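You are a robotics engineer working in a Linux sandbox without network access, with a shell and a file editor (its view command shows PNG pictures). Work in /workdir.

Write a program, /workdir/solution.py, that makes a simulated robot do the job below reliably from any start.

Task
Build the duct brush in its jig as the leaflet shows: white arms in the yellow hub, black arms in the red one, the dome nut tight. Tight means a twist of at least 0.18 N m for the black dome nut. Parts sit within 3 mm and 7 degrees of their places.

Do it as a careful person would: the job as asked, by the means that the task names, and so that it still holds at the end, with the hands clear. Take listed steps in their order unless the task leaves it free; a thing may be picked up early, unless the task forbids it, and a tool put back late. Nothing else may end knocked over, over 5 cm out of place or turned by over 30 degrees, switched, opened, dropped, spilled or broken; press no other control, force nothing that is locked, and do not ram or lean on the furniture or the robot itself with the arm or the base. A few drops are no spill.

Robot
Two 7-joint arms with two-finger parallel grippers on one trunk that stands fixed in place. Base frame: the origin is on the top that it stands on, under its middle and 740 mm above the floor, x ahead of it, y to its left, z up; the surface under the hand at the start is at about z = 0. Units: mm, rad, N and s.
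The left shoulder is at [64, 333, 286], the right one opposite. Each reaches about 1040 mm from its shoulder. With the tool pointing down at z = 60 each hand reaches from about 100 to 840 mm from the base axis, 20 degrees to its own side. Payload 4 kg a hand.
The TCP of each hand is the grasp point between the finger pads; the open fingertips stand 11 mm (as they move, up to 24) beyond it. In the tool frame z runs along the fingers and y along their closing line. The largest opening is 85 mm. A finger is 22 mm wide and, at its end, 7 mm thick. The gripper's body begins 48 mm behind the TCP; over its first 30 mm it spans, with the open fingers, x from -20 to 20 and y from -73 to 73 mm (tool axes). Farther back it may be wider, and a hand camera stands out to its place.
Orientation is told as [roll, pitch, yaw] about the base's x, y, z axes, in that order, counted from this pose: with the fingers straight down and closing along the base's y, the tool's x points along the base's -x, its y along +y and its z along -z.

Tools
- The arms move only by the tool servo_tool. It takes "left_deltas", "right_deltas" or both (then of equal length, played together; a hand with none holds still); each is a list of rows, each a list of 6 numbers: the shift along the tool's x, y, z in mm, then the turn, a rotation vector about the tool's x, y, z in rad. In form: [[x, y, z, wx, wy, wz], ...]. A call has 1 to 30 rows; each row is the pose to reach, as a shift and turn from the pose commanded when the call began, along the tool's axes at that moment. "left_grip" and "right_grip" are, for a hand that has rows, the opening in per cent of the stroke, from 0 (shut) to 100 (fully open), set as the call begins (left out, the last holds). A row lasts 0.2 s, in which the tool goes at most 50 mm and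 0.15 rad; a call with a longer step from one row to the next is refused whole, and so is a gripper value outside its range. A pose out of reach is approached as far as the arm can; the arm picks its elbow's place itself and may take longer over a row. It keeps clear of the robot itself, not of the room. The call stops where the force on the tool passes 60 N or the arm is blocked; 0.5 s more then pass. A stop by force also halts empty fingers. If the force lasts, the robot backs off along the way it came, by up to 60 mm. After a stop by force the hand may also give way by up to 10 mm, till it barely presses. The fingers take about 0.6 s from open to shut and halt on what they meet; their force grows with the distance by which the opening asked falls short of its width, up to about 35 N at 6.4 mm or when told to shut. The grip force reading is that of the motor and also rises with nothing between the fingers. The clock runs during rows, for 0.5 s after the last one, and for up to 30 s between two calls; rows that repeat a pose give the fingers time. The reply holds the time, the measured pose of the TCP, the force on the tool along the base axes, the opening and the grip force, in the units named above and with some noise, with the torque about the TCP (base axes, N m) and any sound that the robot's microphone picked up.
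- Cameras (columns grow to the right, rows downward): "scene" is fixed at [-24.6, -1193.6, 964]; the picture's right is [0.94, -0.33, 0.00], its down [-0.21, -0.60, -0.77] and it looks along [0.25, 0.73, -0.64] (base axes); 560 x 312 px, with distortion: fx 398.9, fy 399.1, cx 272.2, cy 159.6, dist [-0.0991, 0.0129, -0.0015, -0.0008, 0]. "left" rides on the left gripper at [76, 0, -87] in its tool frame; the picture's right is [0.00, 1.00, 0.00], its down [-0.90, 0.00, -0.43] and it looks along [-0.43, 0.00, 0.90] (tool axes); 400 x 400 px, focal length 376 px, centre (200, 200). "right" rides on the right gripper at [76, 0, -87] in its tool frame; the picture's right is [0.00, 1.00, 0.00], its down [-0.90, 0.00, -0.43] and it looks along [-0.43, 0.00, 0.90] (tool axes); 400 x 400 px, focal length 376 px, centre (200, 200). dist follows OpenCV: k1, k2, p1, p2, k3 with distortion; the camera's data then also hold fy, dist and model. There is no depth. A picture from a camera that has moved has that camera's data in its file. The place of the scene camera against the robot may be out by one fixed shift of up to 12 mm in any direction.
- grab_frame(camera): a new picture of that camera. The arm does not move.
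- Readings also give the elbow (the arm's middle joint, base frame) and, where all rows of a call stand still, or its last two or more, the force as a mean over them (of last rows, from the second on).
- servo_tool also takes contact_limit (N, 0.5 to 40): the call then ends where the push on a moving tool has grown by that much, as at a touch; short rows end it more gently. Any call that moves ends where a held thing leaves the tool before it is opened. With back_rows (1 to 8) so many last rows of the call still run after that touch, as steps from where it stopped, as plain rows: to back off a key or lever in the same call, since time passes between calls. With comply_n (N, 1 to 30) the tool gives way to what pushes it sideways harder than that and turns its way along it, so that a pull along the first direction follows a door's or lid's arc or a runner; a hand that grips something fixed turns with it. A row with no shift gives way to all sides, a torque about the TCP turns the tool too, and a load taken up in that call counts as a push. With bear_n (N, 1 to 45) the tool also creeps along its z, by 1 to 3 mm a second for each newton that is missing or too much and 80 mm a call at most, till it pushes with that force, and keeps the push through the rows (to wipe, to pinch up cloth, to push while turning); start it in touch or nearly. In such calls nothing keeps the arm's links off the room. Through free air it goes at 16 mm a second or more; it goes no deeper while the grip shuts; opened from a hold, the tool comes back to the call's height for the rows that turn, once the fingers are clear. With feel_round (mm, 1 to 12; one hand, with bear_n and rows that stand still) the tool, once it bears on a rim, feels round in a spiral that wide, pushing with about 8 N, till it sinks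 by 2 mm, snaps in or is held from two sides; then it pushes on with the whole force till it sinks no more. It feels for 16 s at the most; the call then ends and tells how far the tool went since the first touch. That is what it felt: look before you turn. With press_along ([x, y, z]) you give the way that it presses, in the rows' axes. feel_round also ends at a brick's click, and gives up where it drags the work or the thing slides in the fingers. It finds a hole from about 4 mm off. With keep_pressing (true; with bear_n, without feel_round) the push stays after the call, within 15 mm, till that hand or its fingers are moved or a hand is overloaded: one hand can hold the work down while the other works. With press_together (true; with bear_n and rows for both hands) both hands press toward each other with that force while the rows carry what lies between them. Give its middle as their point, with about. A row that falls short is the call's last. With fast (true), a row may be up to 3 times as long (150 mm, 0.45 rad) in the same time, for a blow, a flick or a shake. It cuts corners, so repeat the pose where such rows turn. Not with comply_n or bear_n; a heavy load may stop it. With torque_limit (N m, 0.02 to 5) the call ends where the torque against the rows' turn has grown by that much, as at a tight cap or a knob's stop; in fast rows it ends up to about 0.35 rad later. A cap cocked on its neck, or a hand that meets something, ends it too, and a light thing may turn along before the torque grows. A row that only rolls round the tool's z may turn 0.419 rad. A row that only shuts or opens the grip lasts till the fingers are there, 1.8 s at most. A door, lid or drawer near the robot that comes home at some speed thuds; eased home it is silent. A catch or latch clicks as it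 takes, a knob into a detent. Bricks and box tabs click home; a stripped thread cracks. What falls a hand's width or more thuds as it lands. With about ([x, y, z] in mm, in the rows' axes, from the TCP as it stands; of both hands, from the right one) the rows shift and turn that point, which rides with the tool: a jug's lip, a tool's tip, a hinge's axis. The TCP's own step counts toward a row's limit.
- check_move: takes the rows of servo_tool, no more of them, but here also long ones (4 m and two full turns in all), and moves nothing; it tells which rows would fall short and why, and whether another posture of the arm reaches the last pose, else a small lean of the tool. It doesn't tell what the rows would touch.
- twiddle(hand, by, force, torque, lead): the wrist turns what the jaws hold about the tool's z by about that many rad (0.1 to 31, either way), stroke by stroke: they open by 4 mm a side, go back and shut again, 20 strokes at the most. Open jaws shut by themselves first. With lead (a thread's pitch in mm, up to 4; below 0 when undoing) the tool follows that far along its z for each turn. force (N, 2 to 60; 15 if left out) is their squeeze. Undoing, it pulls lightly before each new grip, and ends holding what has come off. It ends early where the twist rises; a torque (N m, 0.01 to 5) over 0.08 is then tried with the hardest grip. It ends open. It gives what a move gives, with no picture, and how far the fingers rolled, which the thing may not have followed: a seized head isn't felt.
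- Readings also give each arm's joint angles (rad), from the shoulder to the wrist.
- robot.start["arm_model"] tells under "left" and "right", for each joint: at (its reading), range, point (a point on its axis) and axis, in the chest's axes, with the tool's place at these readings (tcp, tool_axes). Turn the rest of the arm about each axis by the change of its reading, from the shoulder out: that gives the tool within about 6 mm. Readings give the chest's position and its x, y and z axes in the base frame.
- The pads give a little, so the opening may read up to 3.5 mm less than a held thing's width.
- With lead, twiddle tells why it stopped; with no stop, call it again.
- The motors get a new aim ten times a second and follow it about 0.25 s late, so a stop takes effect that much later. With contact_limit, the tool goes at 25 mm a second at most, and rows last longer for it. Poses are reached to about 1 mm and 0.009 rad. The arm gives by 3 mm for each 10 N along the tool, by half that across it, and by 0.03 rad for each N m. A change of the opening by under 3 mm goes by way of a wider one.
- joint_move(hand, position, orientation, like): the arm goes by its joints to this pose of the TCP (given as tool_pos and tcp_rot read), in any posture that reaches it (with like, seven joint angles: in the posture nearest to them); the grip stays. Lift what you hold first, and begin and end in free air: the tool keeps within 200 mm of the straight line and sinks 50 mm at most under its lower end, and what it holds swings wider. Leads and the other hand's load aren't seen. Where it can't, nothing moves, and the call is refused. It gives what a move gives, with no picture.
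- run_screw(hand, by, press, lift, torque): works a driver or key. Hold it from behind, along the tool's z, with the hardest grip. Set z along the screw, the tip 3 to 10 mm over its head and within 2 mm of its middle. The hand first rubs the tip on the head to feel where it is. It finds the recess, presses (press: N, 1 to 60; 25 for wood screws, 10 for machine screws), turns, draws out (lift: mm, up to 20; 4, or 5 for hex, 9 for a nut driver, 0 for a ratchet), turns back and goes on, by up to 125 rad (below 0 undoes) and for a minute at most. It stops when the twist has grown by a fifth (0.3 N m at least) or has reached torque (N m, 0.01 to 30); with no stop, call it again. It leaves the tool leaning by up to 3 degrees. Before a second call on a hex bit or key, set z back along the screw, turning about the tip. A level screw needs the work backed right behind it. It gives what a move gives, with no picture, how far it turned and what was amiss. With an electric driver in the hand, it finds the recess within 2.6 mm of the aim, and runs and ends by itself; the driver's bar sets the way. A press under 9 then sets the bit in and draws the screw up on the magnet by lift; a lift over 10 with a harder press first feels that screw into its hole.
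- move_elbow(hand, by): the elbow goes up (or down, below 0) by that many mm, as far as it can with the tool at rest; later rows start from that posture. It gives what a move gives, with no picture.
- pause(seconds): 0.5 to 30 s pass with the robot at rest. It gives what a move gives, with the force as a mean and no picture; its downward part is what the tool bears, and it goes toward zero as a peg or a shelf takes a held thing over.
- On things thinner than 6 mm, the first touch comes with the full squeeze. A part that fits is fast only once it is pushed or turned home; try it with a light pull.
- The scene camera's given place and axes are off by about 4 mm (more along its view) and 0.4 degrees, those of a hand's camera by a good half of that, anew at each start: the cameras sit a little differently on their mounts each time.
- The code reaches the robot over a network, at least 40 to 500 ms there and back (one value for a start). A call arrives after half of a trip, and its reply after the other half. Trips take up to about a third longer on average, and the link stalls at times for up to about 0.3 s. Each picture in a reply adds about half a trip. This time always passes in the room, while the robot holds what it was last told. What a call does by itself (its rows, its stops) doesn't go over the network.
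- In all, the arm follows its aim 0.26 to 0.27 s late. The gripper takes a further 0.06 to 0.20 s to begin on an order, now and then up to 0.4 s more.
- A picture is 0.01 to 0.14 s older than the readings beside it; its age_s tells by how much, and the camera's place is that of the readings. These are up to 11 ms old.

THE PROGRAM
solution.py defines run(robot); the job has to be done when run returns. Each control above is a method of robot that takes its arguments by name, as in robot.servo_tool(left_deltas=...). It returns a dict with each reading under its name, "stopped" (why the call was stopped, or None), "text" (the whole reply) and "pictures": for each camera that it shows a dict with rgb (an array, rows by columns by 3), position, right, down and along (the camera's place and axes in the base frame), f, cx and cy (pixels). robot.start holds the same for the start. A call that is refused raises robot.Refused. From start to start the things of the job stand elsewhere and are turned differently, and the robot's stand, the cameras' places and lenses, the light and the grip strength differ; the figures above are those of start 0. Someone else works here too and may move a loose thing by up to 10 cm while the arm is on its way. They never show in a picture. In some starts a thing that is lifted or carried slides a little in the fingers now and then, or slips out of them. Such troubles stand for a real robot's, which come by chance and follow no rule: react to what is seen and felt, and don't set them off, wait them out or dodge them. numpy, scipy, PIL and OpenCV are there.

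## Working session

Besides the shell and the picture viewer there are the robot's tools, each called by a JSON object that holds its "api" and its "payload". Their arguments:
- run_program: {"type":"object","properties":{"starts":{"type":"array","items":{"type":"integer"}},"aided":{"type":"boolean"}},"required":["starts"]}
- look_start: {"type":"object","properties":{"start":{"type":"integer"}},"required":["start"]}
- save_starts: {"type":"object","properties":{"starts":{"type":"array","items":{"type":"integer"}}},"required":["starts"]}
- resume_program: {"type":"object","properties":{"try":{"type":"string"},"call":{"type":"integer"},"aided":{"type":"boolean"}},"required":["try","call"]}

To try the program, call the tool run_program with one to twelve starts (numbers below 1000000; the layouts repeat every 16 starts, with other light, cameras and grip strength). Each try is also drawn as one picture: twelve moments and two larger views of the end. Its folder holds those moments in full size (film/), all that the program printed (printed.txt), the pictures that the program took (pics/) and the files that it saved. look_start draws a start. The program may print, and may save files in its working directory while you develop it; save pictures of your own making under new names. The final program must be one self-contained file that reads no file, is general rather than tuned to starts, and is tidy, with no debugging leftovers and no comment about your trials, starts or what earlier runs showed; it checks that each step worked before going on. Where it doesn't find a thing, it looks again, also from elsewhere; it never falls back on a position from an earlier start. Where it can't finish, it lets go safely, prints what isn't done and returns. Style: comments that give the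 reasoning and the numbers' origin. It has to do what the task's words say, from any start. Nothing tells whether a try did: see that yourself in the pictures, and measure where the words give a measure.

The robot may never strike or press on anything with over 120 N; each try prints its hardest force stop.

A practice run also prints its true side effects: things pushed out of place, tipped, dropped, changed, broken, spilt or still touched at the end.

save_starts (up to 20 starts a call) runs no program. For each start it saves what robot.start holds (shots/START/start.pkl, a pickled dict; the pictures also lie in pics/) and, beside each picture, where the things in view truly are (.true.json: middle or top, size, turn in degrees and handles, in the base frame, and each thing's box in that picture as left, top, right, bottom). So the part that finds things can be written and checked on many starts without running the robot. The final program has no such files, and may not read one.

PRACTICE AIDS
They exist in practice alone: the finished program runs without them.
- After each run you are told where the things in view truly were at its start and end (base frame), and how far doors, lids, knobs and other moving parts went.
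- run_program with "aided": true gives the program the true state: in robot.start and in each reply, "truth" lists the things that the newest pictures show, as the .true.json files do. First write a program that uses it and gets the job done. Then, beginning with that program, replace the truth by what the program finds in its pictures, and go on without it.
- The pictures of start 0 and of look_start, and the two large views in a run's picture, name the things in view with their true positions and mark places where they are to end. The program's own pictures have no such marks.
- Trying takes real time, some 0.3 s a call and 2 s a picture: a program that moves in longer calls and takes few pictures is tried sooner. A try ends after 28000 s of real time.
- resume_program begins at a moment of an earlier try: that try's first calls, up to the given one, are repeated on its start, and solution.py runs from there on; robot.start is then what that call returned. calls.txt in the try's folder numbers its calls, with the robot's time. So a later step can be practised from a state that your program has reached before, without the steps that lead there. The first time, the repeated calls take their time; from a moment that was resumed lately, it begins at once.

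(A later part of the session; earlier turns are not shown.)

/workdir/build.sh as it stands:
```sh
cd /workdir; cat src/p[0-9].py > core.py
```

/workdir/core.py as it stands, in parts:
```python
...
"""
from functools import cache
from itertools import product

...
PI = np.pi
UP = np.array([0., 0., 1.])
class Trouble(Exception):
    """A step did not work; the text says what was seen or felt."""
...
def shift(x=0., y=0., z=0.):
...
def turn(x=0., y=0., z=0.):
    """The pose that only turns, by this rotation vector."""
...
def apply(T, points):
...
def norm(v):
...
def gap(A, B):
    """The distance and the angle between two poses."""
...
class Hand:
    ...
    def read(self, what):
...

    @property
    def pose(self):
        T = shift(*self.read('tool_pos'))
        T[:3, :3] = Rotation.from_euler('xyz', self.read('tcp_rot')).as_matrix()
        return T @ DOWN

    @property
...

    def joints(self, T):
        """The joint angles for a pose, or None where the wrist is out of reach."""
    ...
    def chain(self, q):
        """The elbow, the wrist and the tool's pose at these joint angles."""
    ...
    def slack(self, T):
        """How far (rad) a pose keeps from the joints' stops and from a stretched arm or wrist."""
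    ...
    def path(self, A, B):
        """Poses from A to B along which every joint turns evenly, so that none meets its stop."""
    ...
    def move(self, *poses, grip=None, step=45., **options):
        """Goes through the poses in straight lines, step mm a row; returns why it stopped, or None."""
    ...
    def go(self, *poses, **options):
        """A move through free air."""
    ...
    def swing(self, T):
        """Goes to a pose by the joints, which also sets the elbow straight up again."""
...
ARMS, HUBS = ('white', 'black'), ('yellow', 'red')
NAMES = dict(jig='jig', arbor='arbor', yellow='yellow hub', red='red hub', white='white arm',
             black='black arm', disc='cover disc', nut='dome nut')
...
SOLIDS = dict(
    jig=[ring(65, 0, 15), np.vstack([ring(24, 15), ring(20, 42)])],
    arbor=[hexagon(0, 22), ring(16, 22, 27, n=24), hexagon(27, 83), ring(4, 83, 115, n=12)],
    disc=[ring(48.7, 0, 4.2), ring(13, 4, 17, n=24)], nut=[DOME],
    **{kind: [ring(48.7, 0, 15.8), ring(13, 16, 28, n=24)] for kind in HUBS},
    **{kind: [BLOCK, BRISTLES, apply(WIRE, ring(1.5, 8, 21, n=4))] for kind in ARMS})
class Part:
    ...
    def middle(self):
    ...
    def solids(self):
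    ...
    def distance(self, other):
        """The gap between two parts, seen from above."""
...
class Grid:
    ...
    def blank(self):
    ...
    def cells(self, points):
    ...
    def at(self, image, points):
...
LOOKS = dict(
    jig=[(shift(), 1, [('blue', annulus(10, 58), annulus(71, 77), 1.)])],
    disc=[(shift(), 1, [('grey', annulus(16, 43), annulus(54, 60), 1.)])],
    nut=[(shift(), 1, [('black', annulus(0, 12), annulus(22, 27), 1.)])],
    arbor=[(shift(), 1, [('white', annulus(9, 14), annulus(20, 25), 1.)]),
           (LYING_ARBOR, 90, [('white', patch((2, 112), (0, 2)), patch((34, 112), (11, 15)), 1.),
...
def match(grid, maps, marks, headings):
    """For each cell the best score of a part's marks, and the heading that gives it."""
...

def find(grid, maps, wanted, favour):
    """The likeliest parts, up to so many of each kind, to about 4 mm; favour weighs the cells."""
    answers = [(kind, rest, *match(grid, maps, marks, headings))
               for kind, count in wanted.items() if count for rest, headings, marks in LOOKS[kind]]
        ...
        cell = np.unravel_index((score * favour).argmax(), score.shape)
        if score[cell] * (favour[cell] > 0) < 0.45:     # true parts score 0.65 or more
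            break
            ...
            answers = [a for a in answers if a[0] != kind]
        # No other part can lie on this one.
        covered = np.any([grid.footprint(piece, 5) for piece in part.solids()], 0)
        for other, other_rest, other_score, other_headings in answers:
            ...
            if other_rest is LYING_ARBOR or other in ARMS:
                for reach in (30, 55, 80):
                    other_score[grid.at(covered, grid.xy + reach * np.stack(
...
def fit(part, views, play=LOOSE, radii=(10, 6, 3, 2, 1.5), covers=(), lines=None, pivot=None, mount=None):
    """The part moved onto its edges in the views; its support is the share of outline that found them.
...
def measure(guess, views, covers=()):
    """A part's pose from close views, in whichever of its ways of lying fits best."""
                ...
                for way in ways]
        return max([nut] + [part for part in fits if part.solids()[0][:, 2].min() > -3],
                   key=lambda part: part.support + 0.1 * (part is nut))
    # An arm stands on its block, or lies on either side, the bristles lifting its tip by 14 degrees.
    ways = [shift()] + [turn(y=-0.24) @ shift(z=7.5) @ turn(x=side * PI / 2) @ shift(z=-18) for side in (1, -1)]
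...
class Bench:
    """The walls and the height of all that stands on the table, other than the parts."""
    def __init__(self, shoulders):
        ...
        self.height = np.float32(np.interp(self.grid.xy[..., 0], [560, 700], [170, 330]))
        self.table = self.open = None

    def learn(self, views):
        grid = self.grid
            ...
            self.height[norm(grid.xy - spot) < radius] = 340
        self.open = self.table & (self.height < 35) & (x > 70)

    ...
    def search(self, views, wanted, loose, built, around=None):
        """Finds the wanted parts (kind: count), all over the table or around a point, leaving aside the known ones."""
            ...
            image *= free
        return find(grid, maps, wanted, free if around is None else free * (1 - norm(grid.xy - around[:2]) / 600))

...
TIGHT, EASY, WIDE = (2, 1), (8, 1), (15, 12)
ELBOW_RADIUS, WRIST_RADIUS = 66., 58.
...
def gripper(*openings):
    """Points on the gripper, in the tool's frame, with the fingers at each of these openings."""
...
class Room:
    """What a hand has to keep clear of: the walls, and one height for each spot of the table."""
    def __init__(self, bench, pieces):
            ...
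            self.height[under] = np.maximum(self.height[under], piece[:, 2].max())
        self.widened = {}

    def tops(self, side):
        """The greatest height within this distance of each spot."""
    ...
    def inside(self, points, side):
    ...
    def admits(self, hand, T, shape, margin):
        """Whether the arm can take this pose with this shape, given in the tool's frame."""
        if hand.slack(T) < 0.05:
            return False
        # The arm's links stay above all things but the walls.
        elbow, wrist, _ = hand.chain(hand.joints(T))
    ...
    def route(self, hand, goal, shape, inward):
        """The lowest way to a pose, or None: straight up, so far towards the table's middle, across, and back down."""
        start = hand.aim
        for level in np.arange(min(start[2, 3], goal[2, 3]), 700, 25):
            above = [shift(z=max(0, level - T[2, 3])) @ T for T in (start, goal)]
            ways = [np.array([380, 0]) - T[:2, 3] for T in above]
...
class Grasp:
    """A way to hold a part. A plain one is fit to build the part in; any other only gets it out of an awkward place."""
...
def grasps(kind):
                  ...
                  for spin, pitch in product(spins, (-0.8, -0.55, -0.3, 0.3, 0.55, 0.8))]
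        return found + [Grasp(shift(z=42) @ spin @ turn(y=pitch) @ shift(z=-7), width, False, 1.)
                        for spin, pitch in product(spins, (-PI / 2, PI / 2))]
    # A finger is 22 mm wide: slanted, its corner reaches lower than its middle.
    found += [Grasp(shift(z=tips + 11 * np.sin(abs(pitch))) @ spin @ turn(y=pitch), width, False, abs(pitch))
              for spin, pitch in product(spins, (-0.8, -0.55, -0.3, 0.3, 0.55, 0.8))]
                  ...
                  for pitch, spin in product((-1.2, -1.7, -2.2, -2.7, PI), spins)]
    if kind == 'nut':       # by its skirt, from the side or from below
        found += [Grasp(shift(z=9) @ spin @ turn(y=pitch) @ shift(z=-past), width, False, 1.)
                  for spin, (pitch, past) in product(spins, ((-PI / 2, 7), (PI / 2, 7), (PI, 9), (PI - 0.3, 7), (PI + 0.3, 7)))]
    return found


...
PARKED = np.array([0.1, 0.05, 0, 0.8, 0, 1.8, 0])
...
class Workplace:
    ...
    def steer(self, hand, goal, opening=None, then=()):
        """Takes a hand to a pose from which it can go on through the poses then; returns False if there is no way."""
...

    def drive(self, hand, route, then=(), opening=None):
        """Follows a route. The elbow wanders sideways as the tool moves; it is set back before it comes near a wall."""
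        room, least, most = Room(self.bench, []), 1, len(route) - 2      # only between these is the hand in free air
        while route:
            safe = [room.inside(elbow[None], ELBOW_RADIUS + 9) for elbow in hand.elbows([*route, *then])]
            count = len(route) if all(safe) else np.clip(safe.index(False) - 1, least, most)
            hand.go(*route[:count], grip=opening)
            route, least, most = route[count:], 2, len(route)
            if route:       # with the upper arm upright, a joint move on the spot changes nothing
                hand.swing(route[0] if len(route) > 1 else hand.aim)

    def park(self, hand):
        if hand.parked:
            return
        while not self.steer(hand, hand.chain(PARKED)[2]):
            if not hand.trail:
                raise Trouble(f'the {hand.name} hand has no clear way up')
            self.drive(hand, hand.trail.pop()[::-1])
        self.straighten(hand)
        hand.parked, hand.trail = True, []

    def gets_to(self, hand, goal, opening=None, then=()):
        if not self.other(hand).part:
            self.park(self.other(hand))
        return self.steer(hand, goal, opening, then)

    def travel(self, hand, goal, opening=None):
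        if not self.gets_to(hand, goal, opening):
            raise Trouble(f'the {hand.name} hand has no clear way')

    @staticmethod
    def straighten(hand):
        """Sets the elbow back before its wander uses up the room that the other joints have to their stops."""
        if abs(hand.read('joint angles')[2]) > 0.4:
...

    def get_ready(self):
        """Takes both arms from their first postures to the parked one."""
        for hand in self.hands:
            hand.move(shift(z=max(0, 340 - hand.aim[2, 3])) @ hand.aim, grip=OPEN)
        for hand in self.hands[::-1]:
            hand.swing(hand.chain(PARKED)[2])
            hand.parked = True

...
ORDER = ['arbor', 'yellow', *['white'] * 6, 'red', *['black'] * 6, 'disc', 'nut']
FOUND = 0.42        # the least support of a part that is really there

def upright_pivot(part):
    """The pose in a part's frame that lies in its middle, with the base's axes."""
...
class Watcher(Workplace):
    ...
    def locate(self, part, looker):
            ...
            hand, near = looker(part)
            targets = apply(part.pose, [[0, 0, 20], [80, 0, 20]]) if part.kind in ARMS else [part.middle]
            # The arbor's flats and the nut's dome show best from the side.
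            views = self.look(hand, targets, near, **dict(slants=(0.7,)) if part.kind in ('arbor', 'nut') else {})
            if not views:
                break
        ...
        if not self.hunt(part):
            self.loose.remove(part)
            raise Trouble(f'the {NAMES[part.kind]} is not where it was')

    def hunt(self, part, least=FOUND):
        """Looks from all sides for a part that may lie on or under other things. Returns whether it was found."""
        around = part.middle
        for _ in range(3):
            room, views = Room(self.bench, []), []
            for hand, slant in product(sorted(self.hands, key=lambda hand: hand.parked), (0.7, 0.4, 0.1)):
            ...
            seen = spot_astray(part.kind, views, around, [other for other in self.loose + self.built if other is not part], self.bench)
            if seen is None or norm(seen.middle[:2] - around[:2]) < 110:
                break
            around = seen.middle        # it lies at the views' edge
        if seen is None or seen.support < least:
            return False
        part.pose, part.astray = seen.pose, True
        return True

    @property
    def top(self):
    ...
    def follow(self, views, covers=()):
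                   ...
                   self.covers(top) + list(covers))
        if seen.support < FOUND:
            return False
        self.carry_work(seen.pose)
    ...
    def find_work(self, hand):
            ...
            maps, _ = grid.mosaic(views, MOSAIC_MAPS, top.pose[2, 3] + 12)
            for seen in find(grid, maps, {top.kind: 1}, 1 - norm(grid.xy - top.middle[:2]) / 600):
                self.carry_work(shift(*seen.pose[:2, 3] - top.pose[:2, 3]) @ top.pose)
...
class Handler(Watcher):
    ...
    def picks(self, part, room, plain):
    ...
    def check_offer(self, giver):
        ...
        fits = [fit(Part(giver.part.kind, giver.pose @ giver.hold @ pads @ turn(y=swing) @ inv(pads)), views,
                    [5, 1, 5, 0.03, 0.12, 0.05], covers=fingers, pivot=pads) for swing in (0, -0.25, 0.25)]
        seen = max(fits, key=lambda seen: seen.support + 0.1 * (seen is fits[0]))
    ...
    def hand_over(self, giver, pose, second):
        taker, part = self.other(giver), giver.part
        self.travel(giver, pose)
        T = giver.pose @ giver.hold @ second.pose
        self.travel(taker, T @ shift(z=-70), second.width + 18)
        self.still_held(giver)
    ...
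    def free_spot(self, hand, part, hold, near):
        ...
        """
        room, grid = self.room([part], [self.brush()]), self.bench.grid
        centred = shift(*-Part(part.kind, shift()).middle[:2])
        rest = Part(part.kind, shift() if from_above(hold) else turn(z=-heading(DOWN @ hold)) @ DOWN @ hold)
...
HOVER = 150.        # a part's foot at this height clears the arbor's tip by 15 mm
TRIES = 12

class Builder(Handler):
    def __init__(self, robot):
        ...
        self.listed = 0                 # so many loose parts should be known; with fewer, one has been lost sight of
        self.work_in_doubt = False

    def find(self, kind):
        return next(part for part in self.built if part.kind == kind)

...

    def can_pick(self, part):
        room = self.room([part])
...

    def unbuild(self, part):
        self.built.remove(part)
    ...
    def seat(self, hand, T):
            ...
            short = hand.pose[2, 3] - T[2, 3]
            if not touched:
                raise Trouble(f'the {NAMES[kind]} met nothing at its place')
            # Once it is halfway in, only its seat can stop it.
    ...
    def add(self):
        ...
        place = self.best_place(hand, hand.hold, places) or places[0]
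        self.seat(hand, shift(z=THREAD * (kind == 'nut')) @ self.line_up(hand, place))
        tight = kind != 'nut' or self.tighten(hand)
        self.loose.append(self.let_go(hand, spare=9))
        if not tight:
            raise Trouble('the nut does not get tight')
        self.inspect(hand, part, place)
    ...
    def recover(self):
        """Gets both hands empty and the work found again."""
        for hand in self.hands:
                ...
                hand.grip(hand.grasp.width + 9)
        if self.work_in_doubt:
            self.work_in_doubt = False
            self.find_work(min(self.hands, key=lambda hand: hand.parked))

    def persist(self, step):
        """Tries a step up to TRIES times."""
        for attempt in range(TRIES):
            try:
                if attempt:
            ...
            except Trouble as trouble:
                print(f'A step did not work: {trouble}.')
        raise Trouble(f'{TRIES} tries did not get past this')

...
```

```bash
cd /workdir && python v/shots.py 020_start10:1203,1205,1191,1212,729,730,773 020_start18:1350; grep -E "search all" runs/020_start10/log.txt | sed -n '2,5p' | cut -c1-420
```

```text
[73 154]   search all ['disc[ 424. -378.]1.00', 'red[ 266. -360.]1.00', 'yellow[218. 416.]1.00', 'white[359. 492.]0.99', 'white[490. 260.]0.98', 'white[185. 234.]0.98', 'white[256. 132.]0.98', 'white[212. -10.]0.97', 'white[418. 177.]0.97', 'nut[650. 444.]0.90', 'arbor[386. 378.]0.86', 'black[ 163. -142.]0.78', 'black[ 388. -185.]0.76', 'black[ 476. -185.]0.76', 'black[ 434. -185.]0.75', 'black[ 344. -185.]0.75', 'bl
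[710 1539]   search all ['disc[ 426. -376.]0.93', 'nut[648. 444.]0.90', 'black[ 360. -262.]0.70', 'black[192. 133.]0.65', 'black[699. 641.]0.56']
[884 1933]   search all ['disc[ 426. -376.]0.93', 'nut[648. 444.]0.90', 'black[699. 641.]0.57']
[917 1995]   search all ['disc[ 426. -378.]0.93', 'nut[648. 444.]0.90', 'black[699. 641.]0.55']
```

View /workdir/v/o.png

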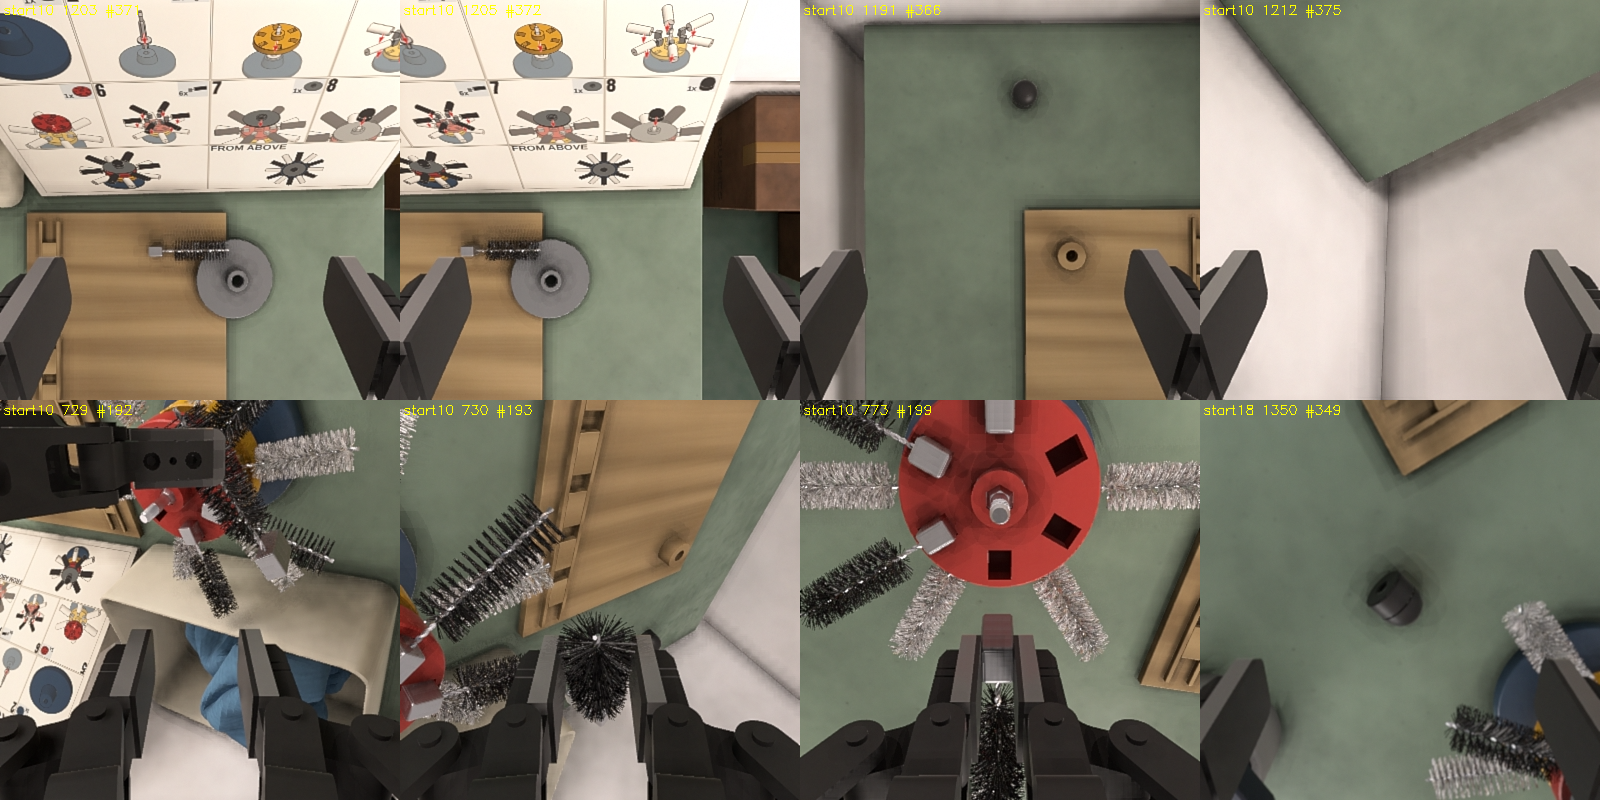

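```bash
cd /workdir && W=170 ./lg.sh 020_start10 95 112 | grep -E "SET|put_down|measure" | head -5; cat > v/holds.py <<'E'
import re,glob,numpy as np
np.set_printoptions(precision=1,suppress=True)
rows=[]
for f in sorted(glob.glob('/workdir/runs/0[12]*_start*/log.txt')):
    name=f.split('/')[-2]
    if int(name[:3])<15: continue
    last=None
    for l in open(f):
        m=re.match(r'\[(\d+) \d+\]\s+fit check_hold\S* (\w+) \[(.*?)\] yaw (\S+) lean (\S+) sup (\S+) moved \[(.*?)\]\s+\| TRUE yaw (\S+) tilt (\S+) d \[(.*?)\]',l)
        if not m: continue
        d=np.array(m[10].split(),float);mv=np.array(m[7].split(),float)
        if last!=m[1]: rows.append([name,int(m[1]),m[2],float(m[4]),float(m[9]),mv-d,[]]);last=m[1]
        rows[-1][-1].append((float(m[6]),d,float(m[5])))
if __name__=='__main__':
  n=0
  for name,c,kind,yaw,tilt,dev,fits in rows:
    if np.linalg.norm(dev)>25: continue
    n+=1
    a=np.radians(yaw);R=np.array([[np.cos(a),np.sin(a),0],[-np.sin(a),np.cos(a),0],[0,0,1]])
    best=max(range(len(fits)),key=lambda i:fits[i][0]+0.3*(i==0))
    if np.abs(R@dev).max()>2.8 or tilt>2 or np.abs(fits[best][1]).max()>2.8 or fits[best][0]<0.5:
        print(name,c,kind,'true-nominal',R@dev,'tilt',tilt,'| err',R@fits[best][1],'lean',fits[best][2],'sup',[f[0] for f in fits])
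  print(n)
E
python v/holds.py
```

```text
[95 212] measure black [ 476.5 -185.6 23.6] yaw -89.5 lean 0.0 sup 0.84 moved [ 2.6 -2.8 -0.2] | TRUE yaw -90.0 tilt 0 d [ 0.5 -0.6 -0.4]
[95 212] SET ASIDE black [ 476.5 -185.6 23.6] yaw -89.5 lean 0.0 sup 0.00
[102 228] servo r 10 [ 459.9 -288.8 50.3] F [ 0. -0.6 0.2] w 12.1 {'contact_limit': 4} TOUCH put_down<set_aside<clear_corners
[103 229] servo r 1 [ 459.9 -288.7 50.2] F [0.1 0.4 0.1] w 27.9 {'right_grip': 32.9} grip<let_go<put_down
[104 231] servo r 5 [ 460. -302. 93.8] F [-0.2 0.9 0.4] w 27.9 let_go<put_down<set_aside
016_start1 192 white true-nominal [0.2 0.3 0.4] tilt 1.0 | err [-1.5 -0.3 -0.5] lean 0.1 sup [0.44]
016_start1 261 white true-nominal [1.5 0.1 0.2] tilt 0.0 | err [-3.7 -0.1 -0.6] lean 0.1 sup [0.37]
016_start1 276 white true-nominal [ 1.  -0.8  0.4] tilt 0.0 | err [-0.2  0.8 -0.4] lean 0.2 sup [0.32]
016_start1 465 black true-nominal [ 0.3 -0.   0.7] tilt 0.0 | err [-2.7 -0.  -0.8] lean 0.2 sup [0.33]
016_start1 488 black true-nominal [2.2 0.8 0.4] tilt 0.0 | err [-3.4 -0.7 -0.5] lean 0.3 sup [0.38]
016_start1 508 black true-nominal [1.6 0.6 0.1] tilt 1.0 | err [-2.6 -0.5 -0.6] lean 0.2 sup [0.38]
016_start1 528 black true-nominal [ 1.6 -0.2  1. ] tilt 2.0 | err [-2.6  0.4 -1.8] lean 0.2 sup [0.37]
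016_start1 548 black true-nominal [0.9 0.2 0.8] tilt 0.0 | err [-3.  -0.2 -1. ] lean 0.3 sup [0.37]
016_start1 568 black true-nominal [0.7 0.2 0.3] tilt 0.0 | err [-1.8 -0.2 -0.6] lean 0.1 sup [0.34]
016_start2 244 white true-nominal [ 0.5 -0.4  0. ] tilt 3.0 | err [-1.5 -0.4  0.2] lean 0.2 sup [0.6]
016_start2 272 white true-nominal [ 1.5 -0.5  0.3] tilt 0.0 | err [1.2 0.5 0.1] lean 0.2 sup [0.45]
016_start4 467 black true-nominal [ 2.4 -0.7  0.4] tilt 1.0 | err [-3.2  0.4 -1.4] lean 0.3 sup [0.43]
016_start4 491 black true-nominal [0.2 0.5 0.1] tilt 1.0 | err [-1.8 -0.2 -0.5] lean 0.4 sup [0.3]
016_start6 301 white true-nominal [-0.4 -0.  -5.9] tilt 4.0 | err [0.4 0.2 4.5] lean 0.2 sup [0.62]
017_start0 277 white true-nominal [ 0.5  0.2 -4.6] tilt 3.0 | err [-1.3 -0.2  4.8] lean 0.3 sup [0.56, 0.7, 0.71]
017_start0 378 white true-nominal [-1.4  0.1 -6.6] tilt 4.0 | err [ 4.7 -0.   6.6] lean 0.1 sup [0.0, 0.0, 0.87]
017_start1 550 black true-nominal [ 1.1 -0.1 -1.7] tilt 4.0 | err [-0.4 -0.   1.8] lean 0.3 sup [0.86, 0.1, 0.17]
017_start1 603 black true-nominal [ 0.6 -0.2 -2.2] tilt 5.0 | err [-1.1  0.1  2.3] lean 0.3 sup [0.98, 0.66, 0.32]
017_start13 440 black true-nominal [ 3.4 -0.3  1.5] tilt 0.0 | err [-2.8  0.3 -1.7] lean 0.2 sup [0.7, 0.01, 0.7]
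017_start14 146 white true-nominal [-0.2 -0.  -6.4] tilt 5.0 | err [2.  0.1 6. ] lean 0.0 sup [0.4, 0.0, 0.53]
017_start14 311 white true-nominal [ 0.3 -0.3 -4.7] tilt 4.0 | err [-0.5  0.3  4.7] lean 0.0 sup [0.48, 0.05, 0.72]
017_start14 452 black true-nominal [0.3 0.2 0.8] tilt 3.0 | err [ 0.5 -0.2 -0.7] lean 0.2 sup [0.67, 0.05, 0.18]
017_start14 503 black true-nominal [ 2.4  0.2 -3. ] tilt 3.0 | err [-3.  -0.3  3.1] lean 0.2 sup [0.54, 0.62, 0.84]
017_start2 639 black true-nominal [2.6 0.2 3.1] tilt 4.0 | err [-2.  -0.2 -3.2] lean 0.1 sup [0.82, 0.77, 0.35]
017_start3 173 white true-nominal [ 2.1 -0.  -3.1] tilt 3.0 | err [-2.1  0.   3.1] lean 0.3 sup [0.51, 0.02, 0.0]
017_start5 212 white true-nominal [ 0.  -0.1 -2.6] tilt 3.0 | err [1.4 0.1 2.3] lean 0.1 sup [1.0, 0.0, 0.91]
017_start5 236 white true-nominal [ 2.3 -0.2 -3.1] tilt 3.0 | err [ 1.1 -0.   3.1] lean 0.2 sup [0.45, 0.46, 0.82]
017_start5 491 black true-nominal [ 0.1  0.3 -2.8] tilt 2.0 | err [-2.2 -0.2  3.1] lean 0.3 sup [0.38, 0.86, 0.3]
017_start5 539 black true-nominal [ 1.9  0.3 -2.3] tilt 2.0 | err [-3.  -0.2  2.5] lean 0.0 sup [0.7, 0.9, 0.8]
017_start6 216 white true-nominal [ 1.6 -0.3 -4.6] tilt 4.0 | err [-2.1  0.5  4.5] lean 0.2 sup [0.71, 0.56, 0.14]
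017_start6 475 black true-nominal [ 2.7  0.2 -0.2] tilt 3.0 | err [-1.3 -0.3  0.4] lean 0.2 sup [0.64, 0.07, 0.57]
017_start6 504 black true-nominal [ 1.8 -0.2 -2.6] tilt 3.0 | err [-0.3  0.3  2.4] lean 0.2 sup [1.0, 0.31, 0.98]
017_start7 216 white true-nominal [2.1 0.2 2.1] tilt 3.0 | err [-0.5 -0.3 -1.8] lean 0.3 sup [0.75, 0.09, 0.7]
017_start7 494 black true-nominal [ 0.8 -0.1 -3.5] tilt 6.0 | err [-1.4  0.1  3.4] lean 0.1 sup [0.56, 0.05, 0.0]
017_start8 204 white true-nominal [ 1.3 -0.3 -5. ] tilt 4.0 | err [2.2 0.3 5. ] lean 0.3 sup [0.52, 0.42, 1.0]
017_start8 278 white true-nominal [-0.2 -0.5 -3.7] tilt 2.0 | err [0.6 0.5 3.7] lean 0.2 sup [1.0, 0.32, 0.79]
017_start9 319 white true-nominal [-0.1 -0.1 -3.4] tilt 3.0 | err [1.6 0.1 3.1] lean 0.1 sup [0.82, 0.51, 0.75]
017_start9 522 black true-nominal [ 1.4 -0.1  3.3] tilt 5.0 | err [ 0.2  0.2 -3.6] lean 0.1 sup [0.93, 0.49, 0.93]
019_start10 165 yellow true-nominal [ 0.7  1.1 -2.9] tilt 0.0 | err [ 0.5 -0.7  0.2] lean 0.6 sup [0.95]
019_start11 783 black true-nominal [ -1.9  -0.1 -10.1] tilt 7.0 | err [-0.7 -0.3 10.2] lean 0.2 sup [0.21, 0.57, 0.0]
019_start11 1242 black true-nominal [ 0.8 -0.2 -3. ] tilt 3.0 | err [-1.6  0.   2.9] lean 0.2 sup [0.78, 0.83, 0.09]
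019_start12 127 yellow true-nominal [ 0.3  0.  -6.6] tilt 0.0 | err [0.9 0.  0.4] lean 1.2 sup [0.94]
019_start3 314 white true-nominal [1.6 0.2 0.2] tilt 1.0 | err [-0.8 -0.1 -0.1] lean 0.2 sup [0.38, 0.02, 0.02]
019_start3 629 white true-nominal [ 1.2  0.5 -0.3] tilt 3.0 | err [-1.6 -0.4  0.2] lean 0.2 sup [0.94, 0.94, 0.0]
019_start3 831 red true-nominal [ 1.3 -0.4 -3.6] tilt 0.0 | err [0.9 0.7 0.4] lean 0.9 sup [0.9]
019_start4 262 white true-nominal [ 1.8  0.1 -0.1] tilt 1.0 | err [-0.5 -0.1  0.3] lean 0.2 sup [0.46, 0.02, 0.44]
020_start1 1119 black true-nominal [ 0.6 -0.4  1.1] tilt 3.0 | err [-0.8  0.4 -1.1] lean 0.1 sup [0.62, 0.69, 0.31]
020_start10 258 white true-nominal [-0.3 -0.5 -2.6] tilt 3.0 | err [-2.8  0.3  2.7] lean 0.2 sup [0.03, 0.62, 0.01]
020_start10 614 black true-nominal [-0.6  0.1 -3.4] tilt 2.0 | err [-3.1  0.2  3.4] lean 0.2 sup [0.27, 0.95, 0.22]
020_start10 639 black true-nominal [ 0.6  0.4 -3.2] tilt 2.0 | err [-2.2 -0.3  2.9] lean 0.2 sup [0.48, 0.59, 0.01]
020_start10 773 black true-nominal [ 0.  -0.3 -5.1] tilt 3.0 | err [-2.7  0.4  5.3] lean 0.0 sup [0.06, 0.46, 0.12]
020_start12 222 white true-nominal [-0.2 -0.  -4. ] tilt 3.0 | err [0.2 0.  4. ] lean 0.2 sup [1.0, 0.55, 0.66]
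020_start12 294 white true-nominal [1.8 0.  0.5] tilt 4.0 | err [-0.6 -0.  -0.3] lean 0.3 sup [0.64, 0.0, 0.57]
020_start18 252 white true-nominal [ 1.1 -0.3  0.8] tilt 3.0 | err [-0.9  0.2 -0.8] lean 0.3 sup [0.99, 0.22, 0.61]
020_start18 1001 black true-nominal [1.4 0.1 0.5] tilt 3.0 | err [-0.9 -0.1 -0.4] lean 0.4 sup [0.86, 0.21, 0.09]
020_start18 1641 black true-nominal [ 0.1 -0.5  0.9] tilt 0.0 | err [-0.4  0.4 -1. ] lean 0.3 sup [0.48, 0.12, 0.09]
020_start18 4022 black true-nominal [ 0.1 -0.1  0.4] tilt 0.0 | err [-0.5 -0.  -0.5] lean 0.3 sup [0.49, 0.12, 0.01]
020_start29 234 arbor true-nominal [ 0.5  0.2 -0.8] tilt 0.0 | err [-0.5  5.1 -1. ] lean 10.1 sup [0.67]
020_start4 250 white true-nominal [ 1.4  0.1 -0.1] tilt 1.0 | err [-0.7 -0.2  0.2] lean 0.2 sup [0.38, 0.01, 0.0]
020_start4 270 white true-nominal [ 1.8 -0.2  0.5] tilt 1.0 | err [-0.8  0.2 -0.3] lean 0.1 sup [0.49, 0.04, 0.55]
020_start7 814 black true-nominal [ 1.4 -0.1 -0.6] tilt 2.0 | err [-1.4  0.1  0.6] lean 0.4 sup [0.49, 0.0, 0.03]
470
```

```bash
cd /workdir && grep walls runs/020_start12/log.txt; grep -E " l [0-9]+ .* el [0-9]+" runs/020_start12/log.txt | awk '{for(i=1;i<=NF;i++) if($i=="el") print $(i+1), $0}' | sort -n -r | head -3 | cut -c1-200; python - <<'E'
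import re,glob,numpy as np
S={}
for f in sorted(glob.glob('/workdir/runs/0[12]*_start*/log.txt')):
    if int(f.split('/')[-2][:3])<17: continue
    for l in open(f):
        m=re.match(r'\[(\d+) \d+\]\s+measure (\w+) \[(.*?)\] yaw (\S+) lean (\S+) sup (\S+) moved \[(.*?)\]\s+\| TRUE yaw (\S+) tilt (\S+) d \[(.*?)\]',l)
        if m:
            d=np.abs(np.array(m[10].split(),float)).max(); ok=d<3.6 and abs(float(m[5])-float(m[9]))<12
            S.setdefault((m[2],float(m[5])>45,ok),[]).append(float(m[6]))
for k in sorted(S): print(k,len(S[k]),np.percentile(S[k],[0,5,50,95,100]).round(2))
E
cat > v/nut18.py <<'E'
import sys;sys.path.insert(0,'/workdir')
from rp import *
R=Run('020_start18');S=R.st['states'];n=max(c for c in S if c<=1350);hs,d,loose,built=S[n]
class Rb: start=R.st['start']
b=Builder(Rb);b.bench.__dict__.update(R.st['bench']);b.built=[Part(*p) for p in built]
views=[R.view(k) for k in (348,349)]
p=measure(Part('nut',shift(183,25,0)),views);print(desc(p),p.pose[:3,2]);b.loose=[p]
for label,room in (('all',b.room([p])),('bare',Room(b.bench,[]))):
  print(label,len(b.picks(p,room,False)))
  for h in b.hands:
    for g in grasps('nut'):
        T=p.pose@g.pose
        if T[2,2]<-0.6:
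            sh=gripper(g.width,g.width+9);P=apply(T,sh);hgt=room.grid.at(room.tops(2),P);bad=P[:,2]<=hgt+1
            if label=='bare':print(h.name,'tilt %.0f slack %.2f %.2f'%(np.degrees(np.arccos(-T[2,2])),h.slack(T),h.slack(shift(z=70)@T)),'bad',bad.sum(),P[bad][:1],hgt[bad][:1],room.admits(h,T,sh,TIGHT))
E
python v/nut18.py
```

```text
[31 73]   walls [  744. -2000.   456.]
[74 182]   walls [  744. -2000.   452.]
398 [890 2366]    servo l 1 [339.8 146.5 218.9] F [0.6 0.6 0.5] w 39.8 J3 -0.40 el 398    drive<park<hand_over
396 [889 2364]    servo l 8 [340.  146.8 219.2] F [-0.3 -0.7 -0.8] w 39.8 J3 -0.40 el 396    let_go<hand_over<take
389 [888 2362]    servo l 1 [319.8  99.  169.9] F [0.5 0.2 0. ] w 39.8 J3 -0.45 el 389 {'left_grip': 47.1}   grip<let_go<hand_over
('arbor', False, True) 29 [0.65 0.76 0.85 0.95 0.96]
('arbor', True, np.False_) 24 [0.15 0.28 0.48 0.57 0.58]
('arbor', True, True) 4 [0.48 0.49 0.54 0.55 0.55]
('black', False, np.False_) 34 [0.26 0.3  0.68 0.78 0.79]
('black', False, True) 342 [0.47 0.57 0.76 0.83 0.88]
('black', True, np.False_) 6 [0.5  0.51 0.55 0.64 0.66]
('black', True, True) 31 [0.57 0.64 0.8  0.88 0.88]
('disc', False, True) 10 [0.74 0.74 0.86 0.96 0.96]
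('jig', False, True) 9 [0.84 0.84 0.88 0.92 0.92]
('nut', False, True) 9 [0.84 0.84 0.89 0.94 0.95]
('nut', True, True) 1 [0.68 0.68 0.68 0.68 0.68]
('red', False, np.False_) 2 [0.11 0.11 0.12 0.12 0.12]
('red', False, True) 74 [0.82 0.87 0.92 0.96 0.97]
('white', False, True) 193 [0.57 0.7  0.81 0.87 0.89]
('white', True, np.False_) 1 [0.36 0.36 0.36 0.36 0.36]
('white', True, True) 39 [0.7  0.76 0.84 0.88 0.92]
('yellow', False, True) 66 [0.23 0.26 0.94 0.96 0.97]
nut [180.84  24.43  15.11] yaw 93.1 lean 103.5 sup 0.81 [ 0.23 -0.95 -0.23]
all 0
bare 1
left tilt 14 slack -0.29 -0.26 bad 0 [] [] False
left tilt 35 slack 0.50 0.38 bad 117 [[ 25.41 -70.96 205.28]] [340.] False
left tilt 30 slack 0.67 0.83 bad 12 [[194.75  38.77   0.5 ]] [0.] False
left tilt 14 slack 0.44 0.64 bad 0 [] [] True
left tilt 35 slack 0.62 0.77 bad 104 [[ 48.77 -31.91 314.77]] [340.] False
left tilt 30 slack 0.45 0.37 bad 12 [[194.34  27.28  -0.5 ]] [0.] False
right tilt 14 slack -0.13 0.07 bad 0 [] [] False
right tilt 35 slack 0.12 0.21 bad 117 [[ 25.41 -70.96 205.28]] [340.] False
right tilt 30 slack 0.59 0.74 bad 12 [[194.75  38.77   0.5 ]] [0.] False
right tilt 14 slack -0.13 0.07 bad 0 [] [] False
right tilt 35 slack 0.12 0.21 bad 104 [[ 48.77 -31.91 314.77]] [340.] False
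right tilt 30 slack 0.59 0.74 bad 12 [[194.34  27.28  -0.5 ]] [0.] False
```

```bash
cd /workdir && awk '{n=substr($1,2)+0} n>=872 && n<=893' runs/020_start12/log.txt | grep -E "(servo|joint) l" | cut -c1-170; for f in runs/020_start*/log.txt; do grep -E "joint [lr] " $f | awk '{for(i=1;i<=NF;i++) if($i=="J3"){v=$(i+1); if(v>0.3||v<-0.3) print FILENAME, $0}}' | cut -c1-140 | head -4; done
```

```text
[872 2323]    servo l 19 [ 233.4 -278.8  156.3] F [-0.2  0.6  0. ] w 85.2 J3 -0.39 el -7    drive<look<locate
[875 2331]    servo l 21 [ 166.3 -224.4   79.5] F [ 0.2  1.  -0.8] w 42.4 J3 -0.02 el 26 {'left_grip': 49.4}   drive<reach_for<pick
[877 2335]    servo l 10 [ 179.3 -223.4   35.4] F [-0.4  0.  -0.8] w 42.4 J3 -0.00 el 7 {'contact_limit': 5}   close_on<reach_for<pick
[878 2336]    servo l 1 [ 179.4 -223.9   35.8] F [ 0.5 -0.3  2.2] w 24.0 J3 0.00 el 4 {'left_grip': 0.0}   grip<close_on<reach_for
[879 2339]    servo l 4 [ 179.4 -222.8   59.4] F [-0.8  0.4  0.3] w 24.0 J3 -0.01 el 17    pick<take<fetch
[881 2346]    servo l 25 [320.1  99.3 170.4] F [0.6 1.  0.1] w 24.0 J3 -0.45 el 389    drive<travel<hand_over
[888 2362]    servo l 1 [319.8  99.  169.9] F [0.5 0.2 0. ] w 39.8 J3 -0.45 el 389 {'left_grip': 47.1}   grip<let_go<hand_over
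[889 2364]    servo l 8 [340.  146.8 219.2] F [-0.3 -0.7 -0.8] w 39.8 J3 -0.40 el 396    let_go<hand_over<take
[890 2366]    servo l 1 [339.8 146.5 218.9] F [0.6 0.6 0.5] w 39.8 J3 -0.40 el 398    drive<park<hand_over
[891 2368]    joint l 0 [339.8 146.5 218.6] F [ 0.2 -0.2  0.1] w 39.8 J3 0.00 el 344    swing<drive<park
[892 2373]    servo l 20 [464.1 293.3 640.4] F [-0.3  0.   0.8] w 39.8 J3 0.04 el 333    drive<park<hand_over
- [6306 12796]    joint r 0 [ 267.3 -152.   214.8] F [0.5 0.8 0.2] w 84.8 J3 1.93 el -323    swing<straighten<add
```

```bash
cd /workdir && python - <<'E'
from ed import *
# --- moving
sub(4,"        self.widened = {}\n","        self.widened = {}\n        self.least_slack = 0.05\n")
sub(4,"        if hand.slack(T) < 0.05:\n            return False\n","        if hand.slack(T) < self.least_slack:\n            return False\n")
sub(4,"        start = hand.aim\n        for level","        start = hand.aim\n        self.least_slack = np.clip(hand.slack(start) - 0.05, -0.5, 0.05)      # it may have to get away from a stop\n        for level")
cut(5,"    def drive(self","    def gets_to(",'''    def drive(self, hand, route, then=(), opening=None):
        """Follows a route. The elbow wanders sideways as the tool moves; it is set back before it comes near a wall."""
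        room, least, most = Room(self.bench, []), 1, len(route) - 2      # only between these is the hand in free air
        while route:
            elbows = hand.elbows([*route, *then])
            far, safe = ([*(room.inside(elbow[None], ELBOW_RADIUS + spare) for elbow in elbows), False].index(False)
                         for spare in (50, 9))
            if 4 < far < most:      # a long forecast can be 20 mm out, so it is renewed in good time
                hand.go(*route[:far], grip=opening)
                route, least, most = route[far:], 0, most - far
                continue
            count = len(route) if safe == len(elbows) else np.clip(safe - 1, least, most)
            hand.go(*route[:count], grip=opening)
            route, least, most = route[count:], 2, len(route) - count
            if route:       # with the upper arm upright, a joint move on the spot changes nothing
                hand.swing(route[0] if len(route) > 1 else hand.aim)

    def park(self, hand):
        """Takes a hand out of the way: by a new route, else back the way it came, else straight up and by the joints."""
        if hand.parked:
            return
        home = hand.chain(PARKED)[2]
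        with suppress(Trouble):
            while not self.steer(hand, home) and hand.trail:
                self.drive(hand, hand.trail.pop()[::-1])
        if gap(hand.aim, home)[0] > 15 or hand.askew:
            hand.move(shift(z=max(0, 340 - hand.aim[2, 3])) @ hand.aim, step=15, contact_limit=10)
            if hand.pose[2, 3] < 210:       # a joint move may sink by 50 mm
                raise Trouble(f'the {hand.name} hand has no clear way up')
            hand.swing(shift(x=30) @ home)
        hand.parked, hand.trail = True, []

''')
cut(5,"    def travel(self","    def get_ready(",'''    def travel(self, hand, goal, opening=None, then=()):
        if not self.gets_to(hand, goal, opening, then):
            raise Trouble(f'the {hand.name} hand has no clear way')

    def straighten(self, hand):
        """Sets the elbow back before its wander uses up the room that the other joints have to their stops."""
        if hand.askew:
            hand.swing(hand.aim)
        if hand.askew:
            self.park(hand)

''')
sub(1,"from functools import cache\n","from contextlib import suppress\nfrom functools import cache\n")
sub(1,'''    def joints(self, T):''','''    @property
    def askew(self):
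        """Whether the elbow has wandered far from straight up."""
        return abs(self.read('joint angles')[2]) > 0.4

    def joints(self, T):''')
sub(6,'''        self.travel(giver, pose)
''','''        self.travel(giver, pose, then=[pose @ shift(z=-70)])
''')
sub(6,"self.travel(taker, T @ shift(z=-70), second.width + 18)","self.travel(taker, T @ shift(z=-70), second.width + 18, [T])")
sub(6,"for swing in (0, -0.25, 0.25)]","for swing in (0, -0.25, 0.25, -0.5, 0.5)]")
# --- putting down
sub(6,'''        room, grid = self.room([part], [self.brush()]), self.bench.grid
''','''        # The flat disc hardly shows among the heights, so all parts are taken to be taller.
        others = [piece + 20 * UP for other in self.loose if other is not part for piece in other.solids()]
        room, grid = self.room([part], [self.brush(), *others]), self.bench.grid
''')
# --- seating
sub(7,"            if not touched:\n","            if not touched and short < -3:\n")
sub(7,'''        self.seat(hand, shift(z=THREAD * (kind == 'nut')) @ self.line_up(hand, place))
''','''        T = shift(z=THREAD * (kind == 'nut')) @ self.line_up(hand, place)
        self.seat(hand, T)
''')
sub(7,'''        if not tight:
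''','''        if gap(hand.aim, T)[1] > 0.2:       # turning may have left the wrist near its stop
            hand.move(shift(z=30) @ T)
        if not tight:
''')
sub(5,"        if seen.support < FOUND:\n            raise Trouble(f'the {NAMES[part.kind]} does not sit in the fingers","        if seen.support < (0.3 if part.kind in ARMS else FOUND):\n            raise Trouble(f'the {NAMES[part.kind]} does not sit in the fingers")
# --- rescue
cut(7,"    def can_pick(self","    def unbuild(",'''    def can_pick(self, part, without=()):
        room = self.room([part, *without])
        return bool(self.picks(part, room, True) or self.picks(part, room, False))

    def rescue(self, part):
        """Gets a stray part to where it lies free, first taking away what is in the way, be it of the work."""
        hemmed_in = False
        for _ in ORDER:
            self.locate(part, self.looker)
            if self.can_pick(part):
                if not part.astray and not hemmed_in:
                    return
                self.set_aside(part)
                hemmed_in = False
                continue
            part.astray = hemmed_in = True
            near = [other for other in self.loose + self.built[1:] if other is not part and other.distance(part) < 70]
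            # The work comes apart only from the top.
            others = [other for other in near if other in self.loose]
            if not self.can_pick(part, others):
                others += [other for other in self.built[1:] if other.kind == self.built[-1].kind]
            other = min(filter(self.can_pick, others), key=part.distance, default=None)
            if other is None or not self.can_pick(part, near):
                break
            if other in self.built:
                self.unbuild(other)
            else:
                self.locate(other, self.looker)
            self.set_aside(other)
        raise Trouble(f'no hand can get at the {NAMES[part.kind]}')

''')
sub(7,'''        if self.work_in_doubt:
            self.work_in_doubt = False
''','''        for hand in self.hands:
            self.park(hand)
        if self.work_in_doubt:
            self.work_in_doubt = False
''')
sub(7,'"""Gets both hands empty and the work found again."""','"""Gets both hands empty and parked, and the work found again."""')
sub(7,'''        """Tries a step up to TRIES times."""
        for attempt in range(TRIES):
''','''        """Tries a step up to TRIES times, as long as the whole job has not had too many setbacks."""
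        for attempt in range(min(TRIES, SETBACKS - self.setbacks)):
''')
sub(7,'''                print(f'A step did not work: {trouble}.')
        raise Trouble(f'{TRIES} tries did not get past this')''','''                self.setbacks += 1
                print(f'A step did not work: {trouble}.')
        raise Trouble('trying again did not help')''')
sub(7,"TRIES = 12","TRIES, SETBACKS = 12, 40")
sub(7,"        self.work_in_doubt = False\n\n    def find(","        self.work_in_doubt = False\n        self.setbacks = 0\n\n    def find(")
# --- nut grasps
cut(4,"    if kind == 'nut':       # by its skirt","    return found\n\n\ndef side_by",'''    if kind == 'nut':       # by its skirt, from the side or from below
        pitches = [side * (PI / 2 + k * 0.3) for side, k in product((1, -1), range(-2, 5))] + [PI]
        found += [Grasp(shift(z=9) @ spin @ turn(y=pitch) @ shift(z=-9 if pitch == PI else -7), width, False, 1.)
                  for spin, pitch in product(spins, pitches)]
''')
sub(3,'''        return max([nut] + [part for part in fits if part.solids()[0][:, 2].min() > -3],
                   key=lambda part: part.support + 0.1 * (part is nut))
''','''        best = max([nut] + [part for part in fits if part.solids()[0][:, 2].min() > -3],
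                   key=lambda part: part.support + 0.1 * (part is nut))
        if best is not nut:     # it is round, so its y axis, along which the fingers close, may as well lie level
            best.pose = best.pose @ turn(z=np.arctan2(best.pose[2, 1], best.pose[2, 0]))
        return best
''')
# --- finding
sub(2,'''        # No other part can lie on this one.
''','''        # No other part can lie on this one, though bristles may reach over a plate.
''')
sub(2,"                for reach in (30, 55, 80):","                for reach in (30,) if kind in ('jig', 'disc', *HUBS) else (30, 55, 80):")
sub(2,"if score[cell] * (favour[cell] > 0) < 0.45:     # true parts score 0.65 or more","if score[cell] * trust[cell] < 0.45:        # true parts score 0.65 or more")
sub(2,'''def find(grid, maps, wanted, favour):
    """The likeliest parts, up to so many of each kind, to about 4 mm; favour weighs the cells."""
''','''def find(grid, maps, wanted, around=None, trust=1.):
    """The likeliest parts, up to so many of each kind, to about 4 mm; those near the point around are favoured."""
    trust = grid.blank() + trust
    favour = trust if around is None else trust * (1 - norm(grid.xy - around[:2]) / 600)
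''')
sub(3,"        return find(grid, maps, wanted, free if around is None else free * (1 - norm(grid.xy - around[:2]) / 600))",
'''        return find(grid, maps, wanted, around, free * (self.grid.at(self.trust, grid.xy) if around is None else 1))''')
sub(5,"find(grid, maps, {top.kind: 1}, 1 - norm(grid.xy - top.middle[:2]) / 600)","find(grid, maps, {top.kind: 1}, top.middle)")
sub(3,"        self.table = self.open = None\n","        self.table = self.open = None\n        self.trust = self.grid.blank() + 1      # it falls where a part seemed to lie, but did not\n")
sub(3,"        self.open = self.table & (self.height < 35) & (x > 70)","        # The dark joint between table and wall looks much like a black arm.\n        self.open = ndimage.binary_erosion(self.table, iterations=8) & (self.height < 35) & (x > 70)")
sub(5,'''            self.loose.remove(part)
            raise Trouble(f'the {NAMES[part.kind]} is not where it was')''','''            self.loose.remove(part)
            self.bench.trust[norm(self.bench.grid.xy - last_seen[:2, 3]) < 30] *= 0.8
            raise Trouble(f'the {NAMES[part.kind]} is not where it was')''')
sub(5,'''            targets = apply(part.pose, [[0, 0, 20], [80, 0, 20]]) if part.kind in ARMS else [part.middle]
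            # The arbor's flats and the nut's dome show best from the side.
            views = self.look(hand, targets, near, **dict(slants=(0.7,)) if part.kind in ('arbor', 'nut') else {})
''','''            targets = apply(part.pose, ENDS[part.kind]) if part.kind in ENDS else [part.middle]
            # The standing arbor's flats and the nut's dome show best from the side.
            sideways = part.kind == 'nut' or part.kind == 'arbor' and part.upright and not part.astray
            views = self.look(hand, targets, near, **dict(slants=(0.7,)) if sideways else {})
''')
sub(5,"FOUND = 0.42 ","ENDS = dict(arbor=[[0, 0, 8], [0, 0, 106]], **{kind: [[0, 0, 20], [80, 0, 20]] for kind in ARMS})\nFOUND = 0.42 ")
sub(5,'''        around = part.middle
        for _ in range(3):
''','''        around, best = part.middle, None
        for _ in range(3):
''')
sub(5,'''            if seen is None or norm(seen.middle[:2] - around[:2]) < 110:
                break
            around = seen.middle        # it lies at the views' edge
        if seen is None or seen.support < least:
            return False
        part.pose, part.astray = seen.pose, True
        return True
''','''            if seen and seen.support >= least:
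                best, least = seen, seen.support
            if seen is None or seen.support > 0.65 or norm(seen.middle[:2] - around[:2]) < 110:
                break
            around = seen.middle        # it lies at the views' edge
        if best:
            part.pose, part.astray = best.pose, True
        return best is not None
''')
E
sh build.sh; python v/nut18.py | grep -E "^(nut|all|bare)"
cat > v/arb2.py <<'E'
import sys;sys.path.insert(0,'/workdir');sys.path.insert(0,'/workdir/v')
from arb import *
import core
stub,flange,shaft,neck=SOLIDS['arbor']
V=dict(old=[(stub,'white',False,[flange]),(flange,'white',False,[stub,shaft]),(shaft,'white',False,[flange,neck]),(neck,'white',True,[shaft])],
 sharp=[(stub,'white',True,[flange]),(flange,'white',True,[stub,shaft]),(shaft,'white',True,[flange,neck]),(neck,'white',True,[shaft])],
 grey=[(stub,'grey',True,[flange]),(flange,'grey',True,[stub,shaft]),(shaft,'grey',True,[flange,neck]),(neck,'grey',True,[shaft])])
done={}
for name,n,R,k,mid,yaw,tilt in cases():
    done[name]=done.get(name,0)+1
    if done[name]>5: continue
    views=[R.view(i) for i in k]
    b=Bench([np.array([64,333,286.]),np.array([64,-333,286.])]);b.__dict__.update(R.st['bench'])
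    S=R.st['states'];st=S[max(c for c in S if c<=n)]
    L=LOOKS['arbor'];LOOKS['arbor']=L[1:]
    g=b.search(views,{'arbor':1},[Part(*p) for p in st[2] if p[0]!='arbor'],[Part(*p) for p in st[3]],mid);LOOKS['arbor']=L
    if not g: print(name,n,'not found');continue
    g=g[0];out=''
    for lab,lines in V.items():
        fits=[fit(Part('arbor',shift(z=19.3+lev-g.pose[2,3])@g.pose@shift(z=a)),views,[20,20,0.5,0.005,0.005,0.1],lines=lines,pivot=upright_pivot(g)) for lev in(0,9) for a in(0,-6,6)]
        r=max(fits,key=lambda p:p.support)
        wrong=max([p.support for p in fits if norm(p.middle-r.middle)>3],default=0)
        out+=f' | {lab} {(r.middle-mid).round(1)} {r.support:.2f}/{wrong:.2f}'
    print(name[4:],n,int(tilt),out)
E
python v/arb2.py
```

```text
nut [180.84  24.43  15.11] yaw -76.4 lean 103.5 sup 0.81 [ 0.23 -0.95 -0.23]
all 4
bare 7
start4 140 98  | old [ 1.1 -0.1  0.4] 0.52/0.36 | sharp [ 1.1 -0.1  0.1] 0.81/0.59 | grey [ 1.1 -0.2  0.1] 0.82/0.57
start4 95 98  | old [ 0.3 -0.1  0.2] 0.55/0.41 | sharp [0.8 0.1 0.2] 0.76/0.49 | grey [0.9 0.1 0.2] 0.75/0.33
start1 97 79  | old [-4.2  0.7 -9.8] 0.23/0.17 | sharp [ -4.4   0.5 -10.2] 0.31/0.25 | grey [-4.4 -0.  -9.9] 0.31/0.27
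start15 135 82  | old [  3.9   4.  -10.8] 0.26/0.22 | sharp [  3.3   0.4 -11.3] 0.44/0.39 | grey [  3.3   0.5 -11.2] 0.42/0.34
start15 169 98  | old [-3.3 -5.3 -8.3] 0.40/0.31 | sharp [-0.3  0.5 -0.2] 0.57/0.37 | grey [-2.4 -1.1  0.1] 0.43/0.40
start15 173 98  | old [ 0.   0.7 -0.1] 0.46/0.41 | sharp [-0.1  0.5 -0.2] 0.57/0.48 | grey [-0.1  0.5 -0.3] 0.58/0.49
start15 180 98  | old [ 0.3 -1.5 -0.3] 0.48/0.47 | sharp [-0.4 -0.9 -0.8] 0.62/0.54 | grey [-0.4 -0.9 -0.8] 0.63/0.53
start15 184 98  | old [-5.6  2.6 -9.4] 0.51/0.45 | sharp [-0.6 -1.3 -0.5] 0.64/0.55 | grey [-0.5 -1.3 -0.6] 0.63/0.52
start29 146 98  | old [-0.1 -0.2  0. ] 0.44/0.33 | sharp [ 0.1  0.3 -0.1] 0.77/0.47 | grey [ 0.1  0.3 -0.1] 0.77/0.52
start29 219 98  | old [-0.1  0.1 -0.3] 0.51/0.34 | sharp [ 0.1  0.4 -0.5] 0.80/0.48 | grey [ 0.1  0.4 -0.5] 0.81/0.47
start29 226 98  | old [-0.2 -0.2 -0.5] 0.51/0.35 | sharp [ 0.   0.2 -0.6] 0.82/0.49 | grey [ 0.   0.2 -0.6] 0.82/0.49
start29 294 96  | old [-0.9  0.  -1.2] 0.50/0.37 | sharp [-0.5  0.6 -1.9] 0.72/0.47 | grey [-0.4  0.6 -1.9] 0.73/0.45
start29 298 96  | old [ -2.2   7.2 -10.5] 0.52/0.42 | sharp [-0.3  0.9 -1.8] 0.71/0.53 | grey [-0.3  0.8 -1.8] 0.70/0.56
start4 100 98  | old [ 0.3 -0.2 -0.2] 0.54/0.36 | sharp [ 0.9 -0.  -0. ] 0.69/0.38 | grey [0.9 0.1 0. ] 0.70/0.29
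```

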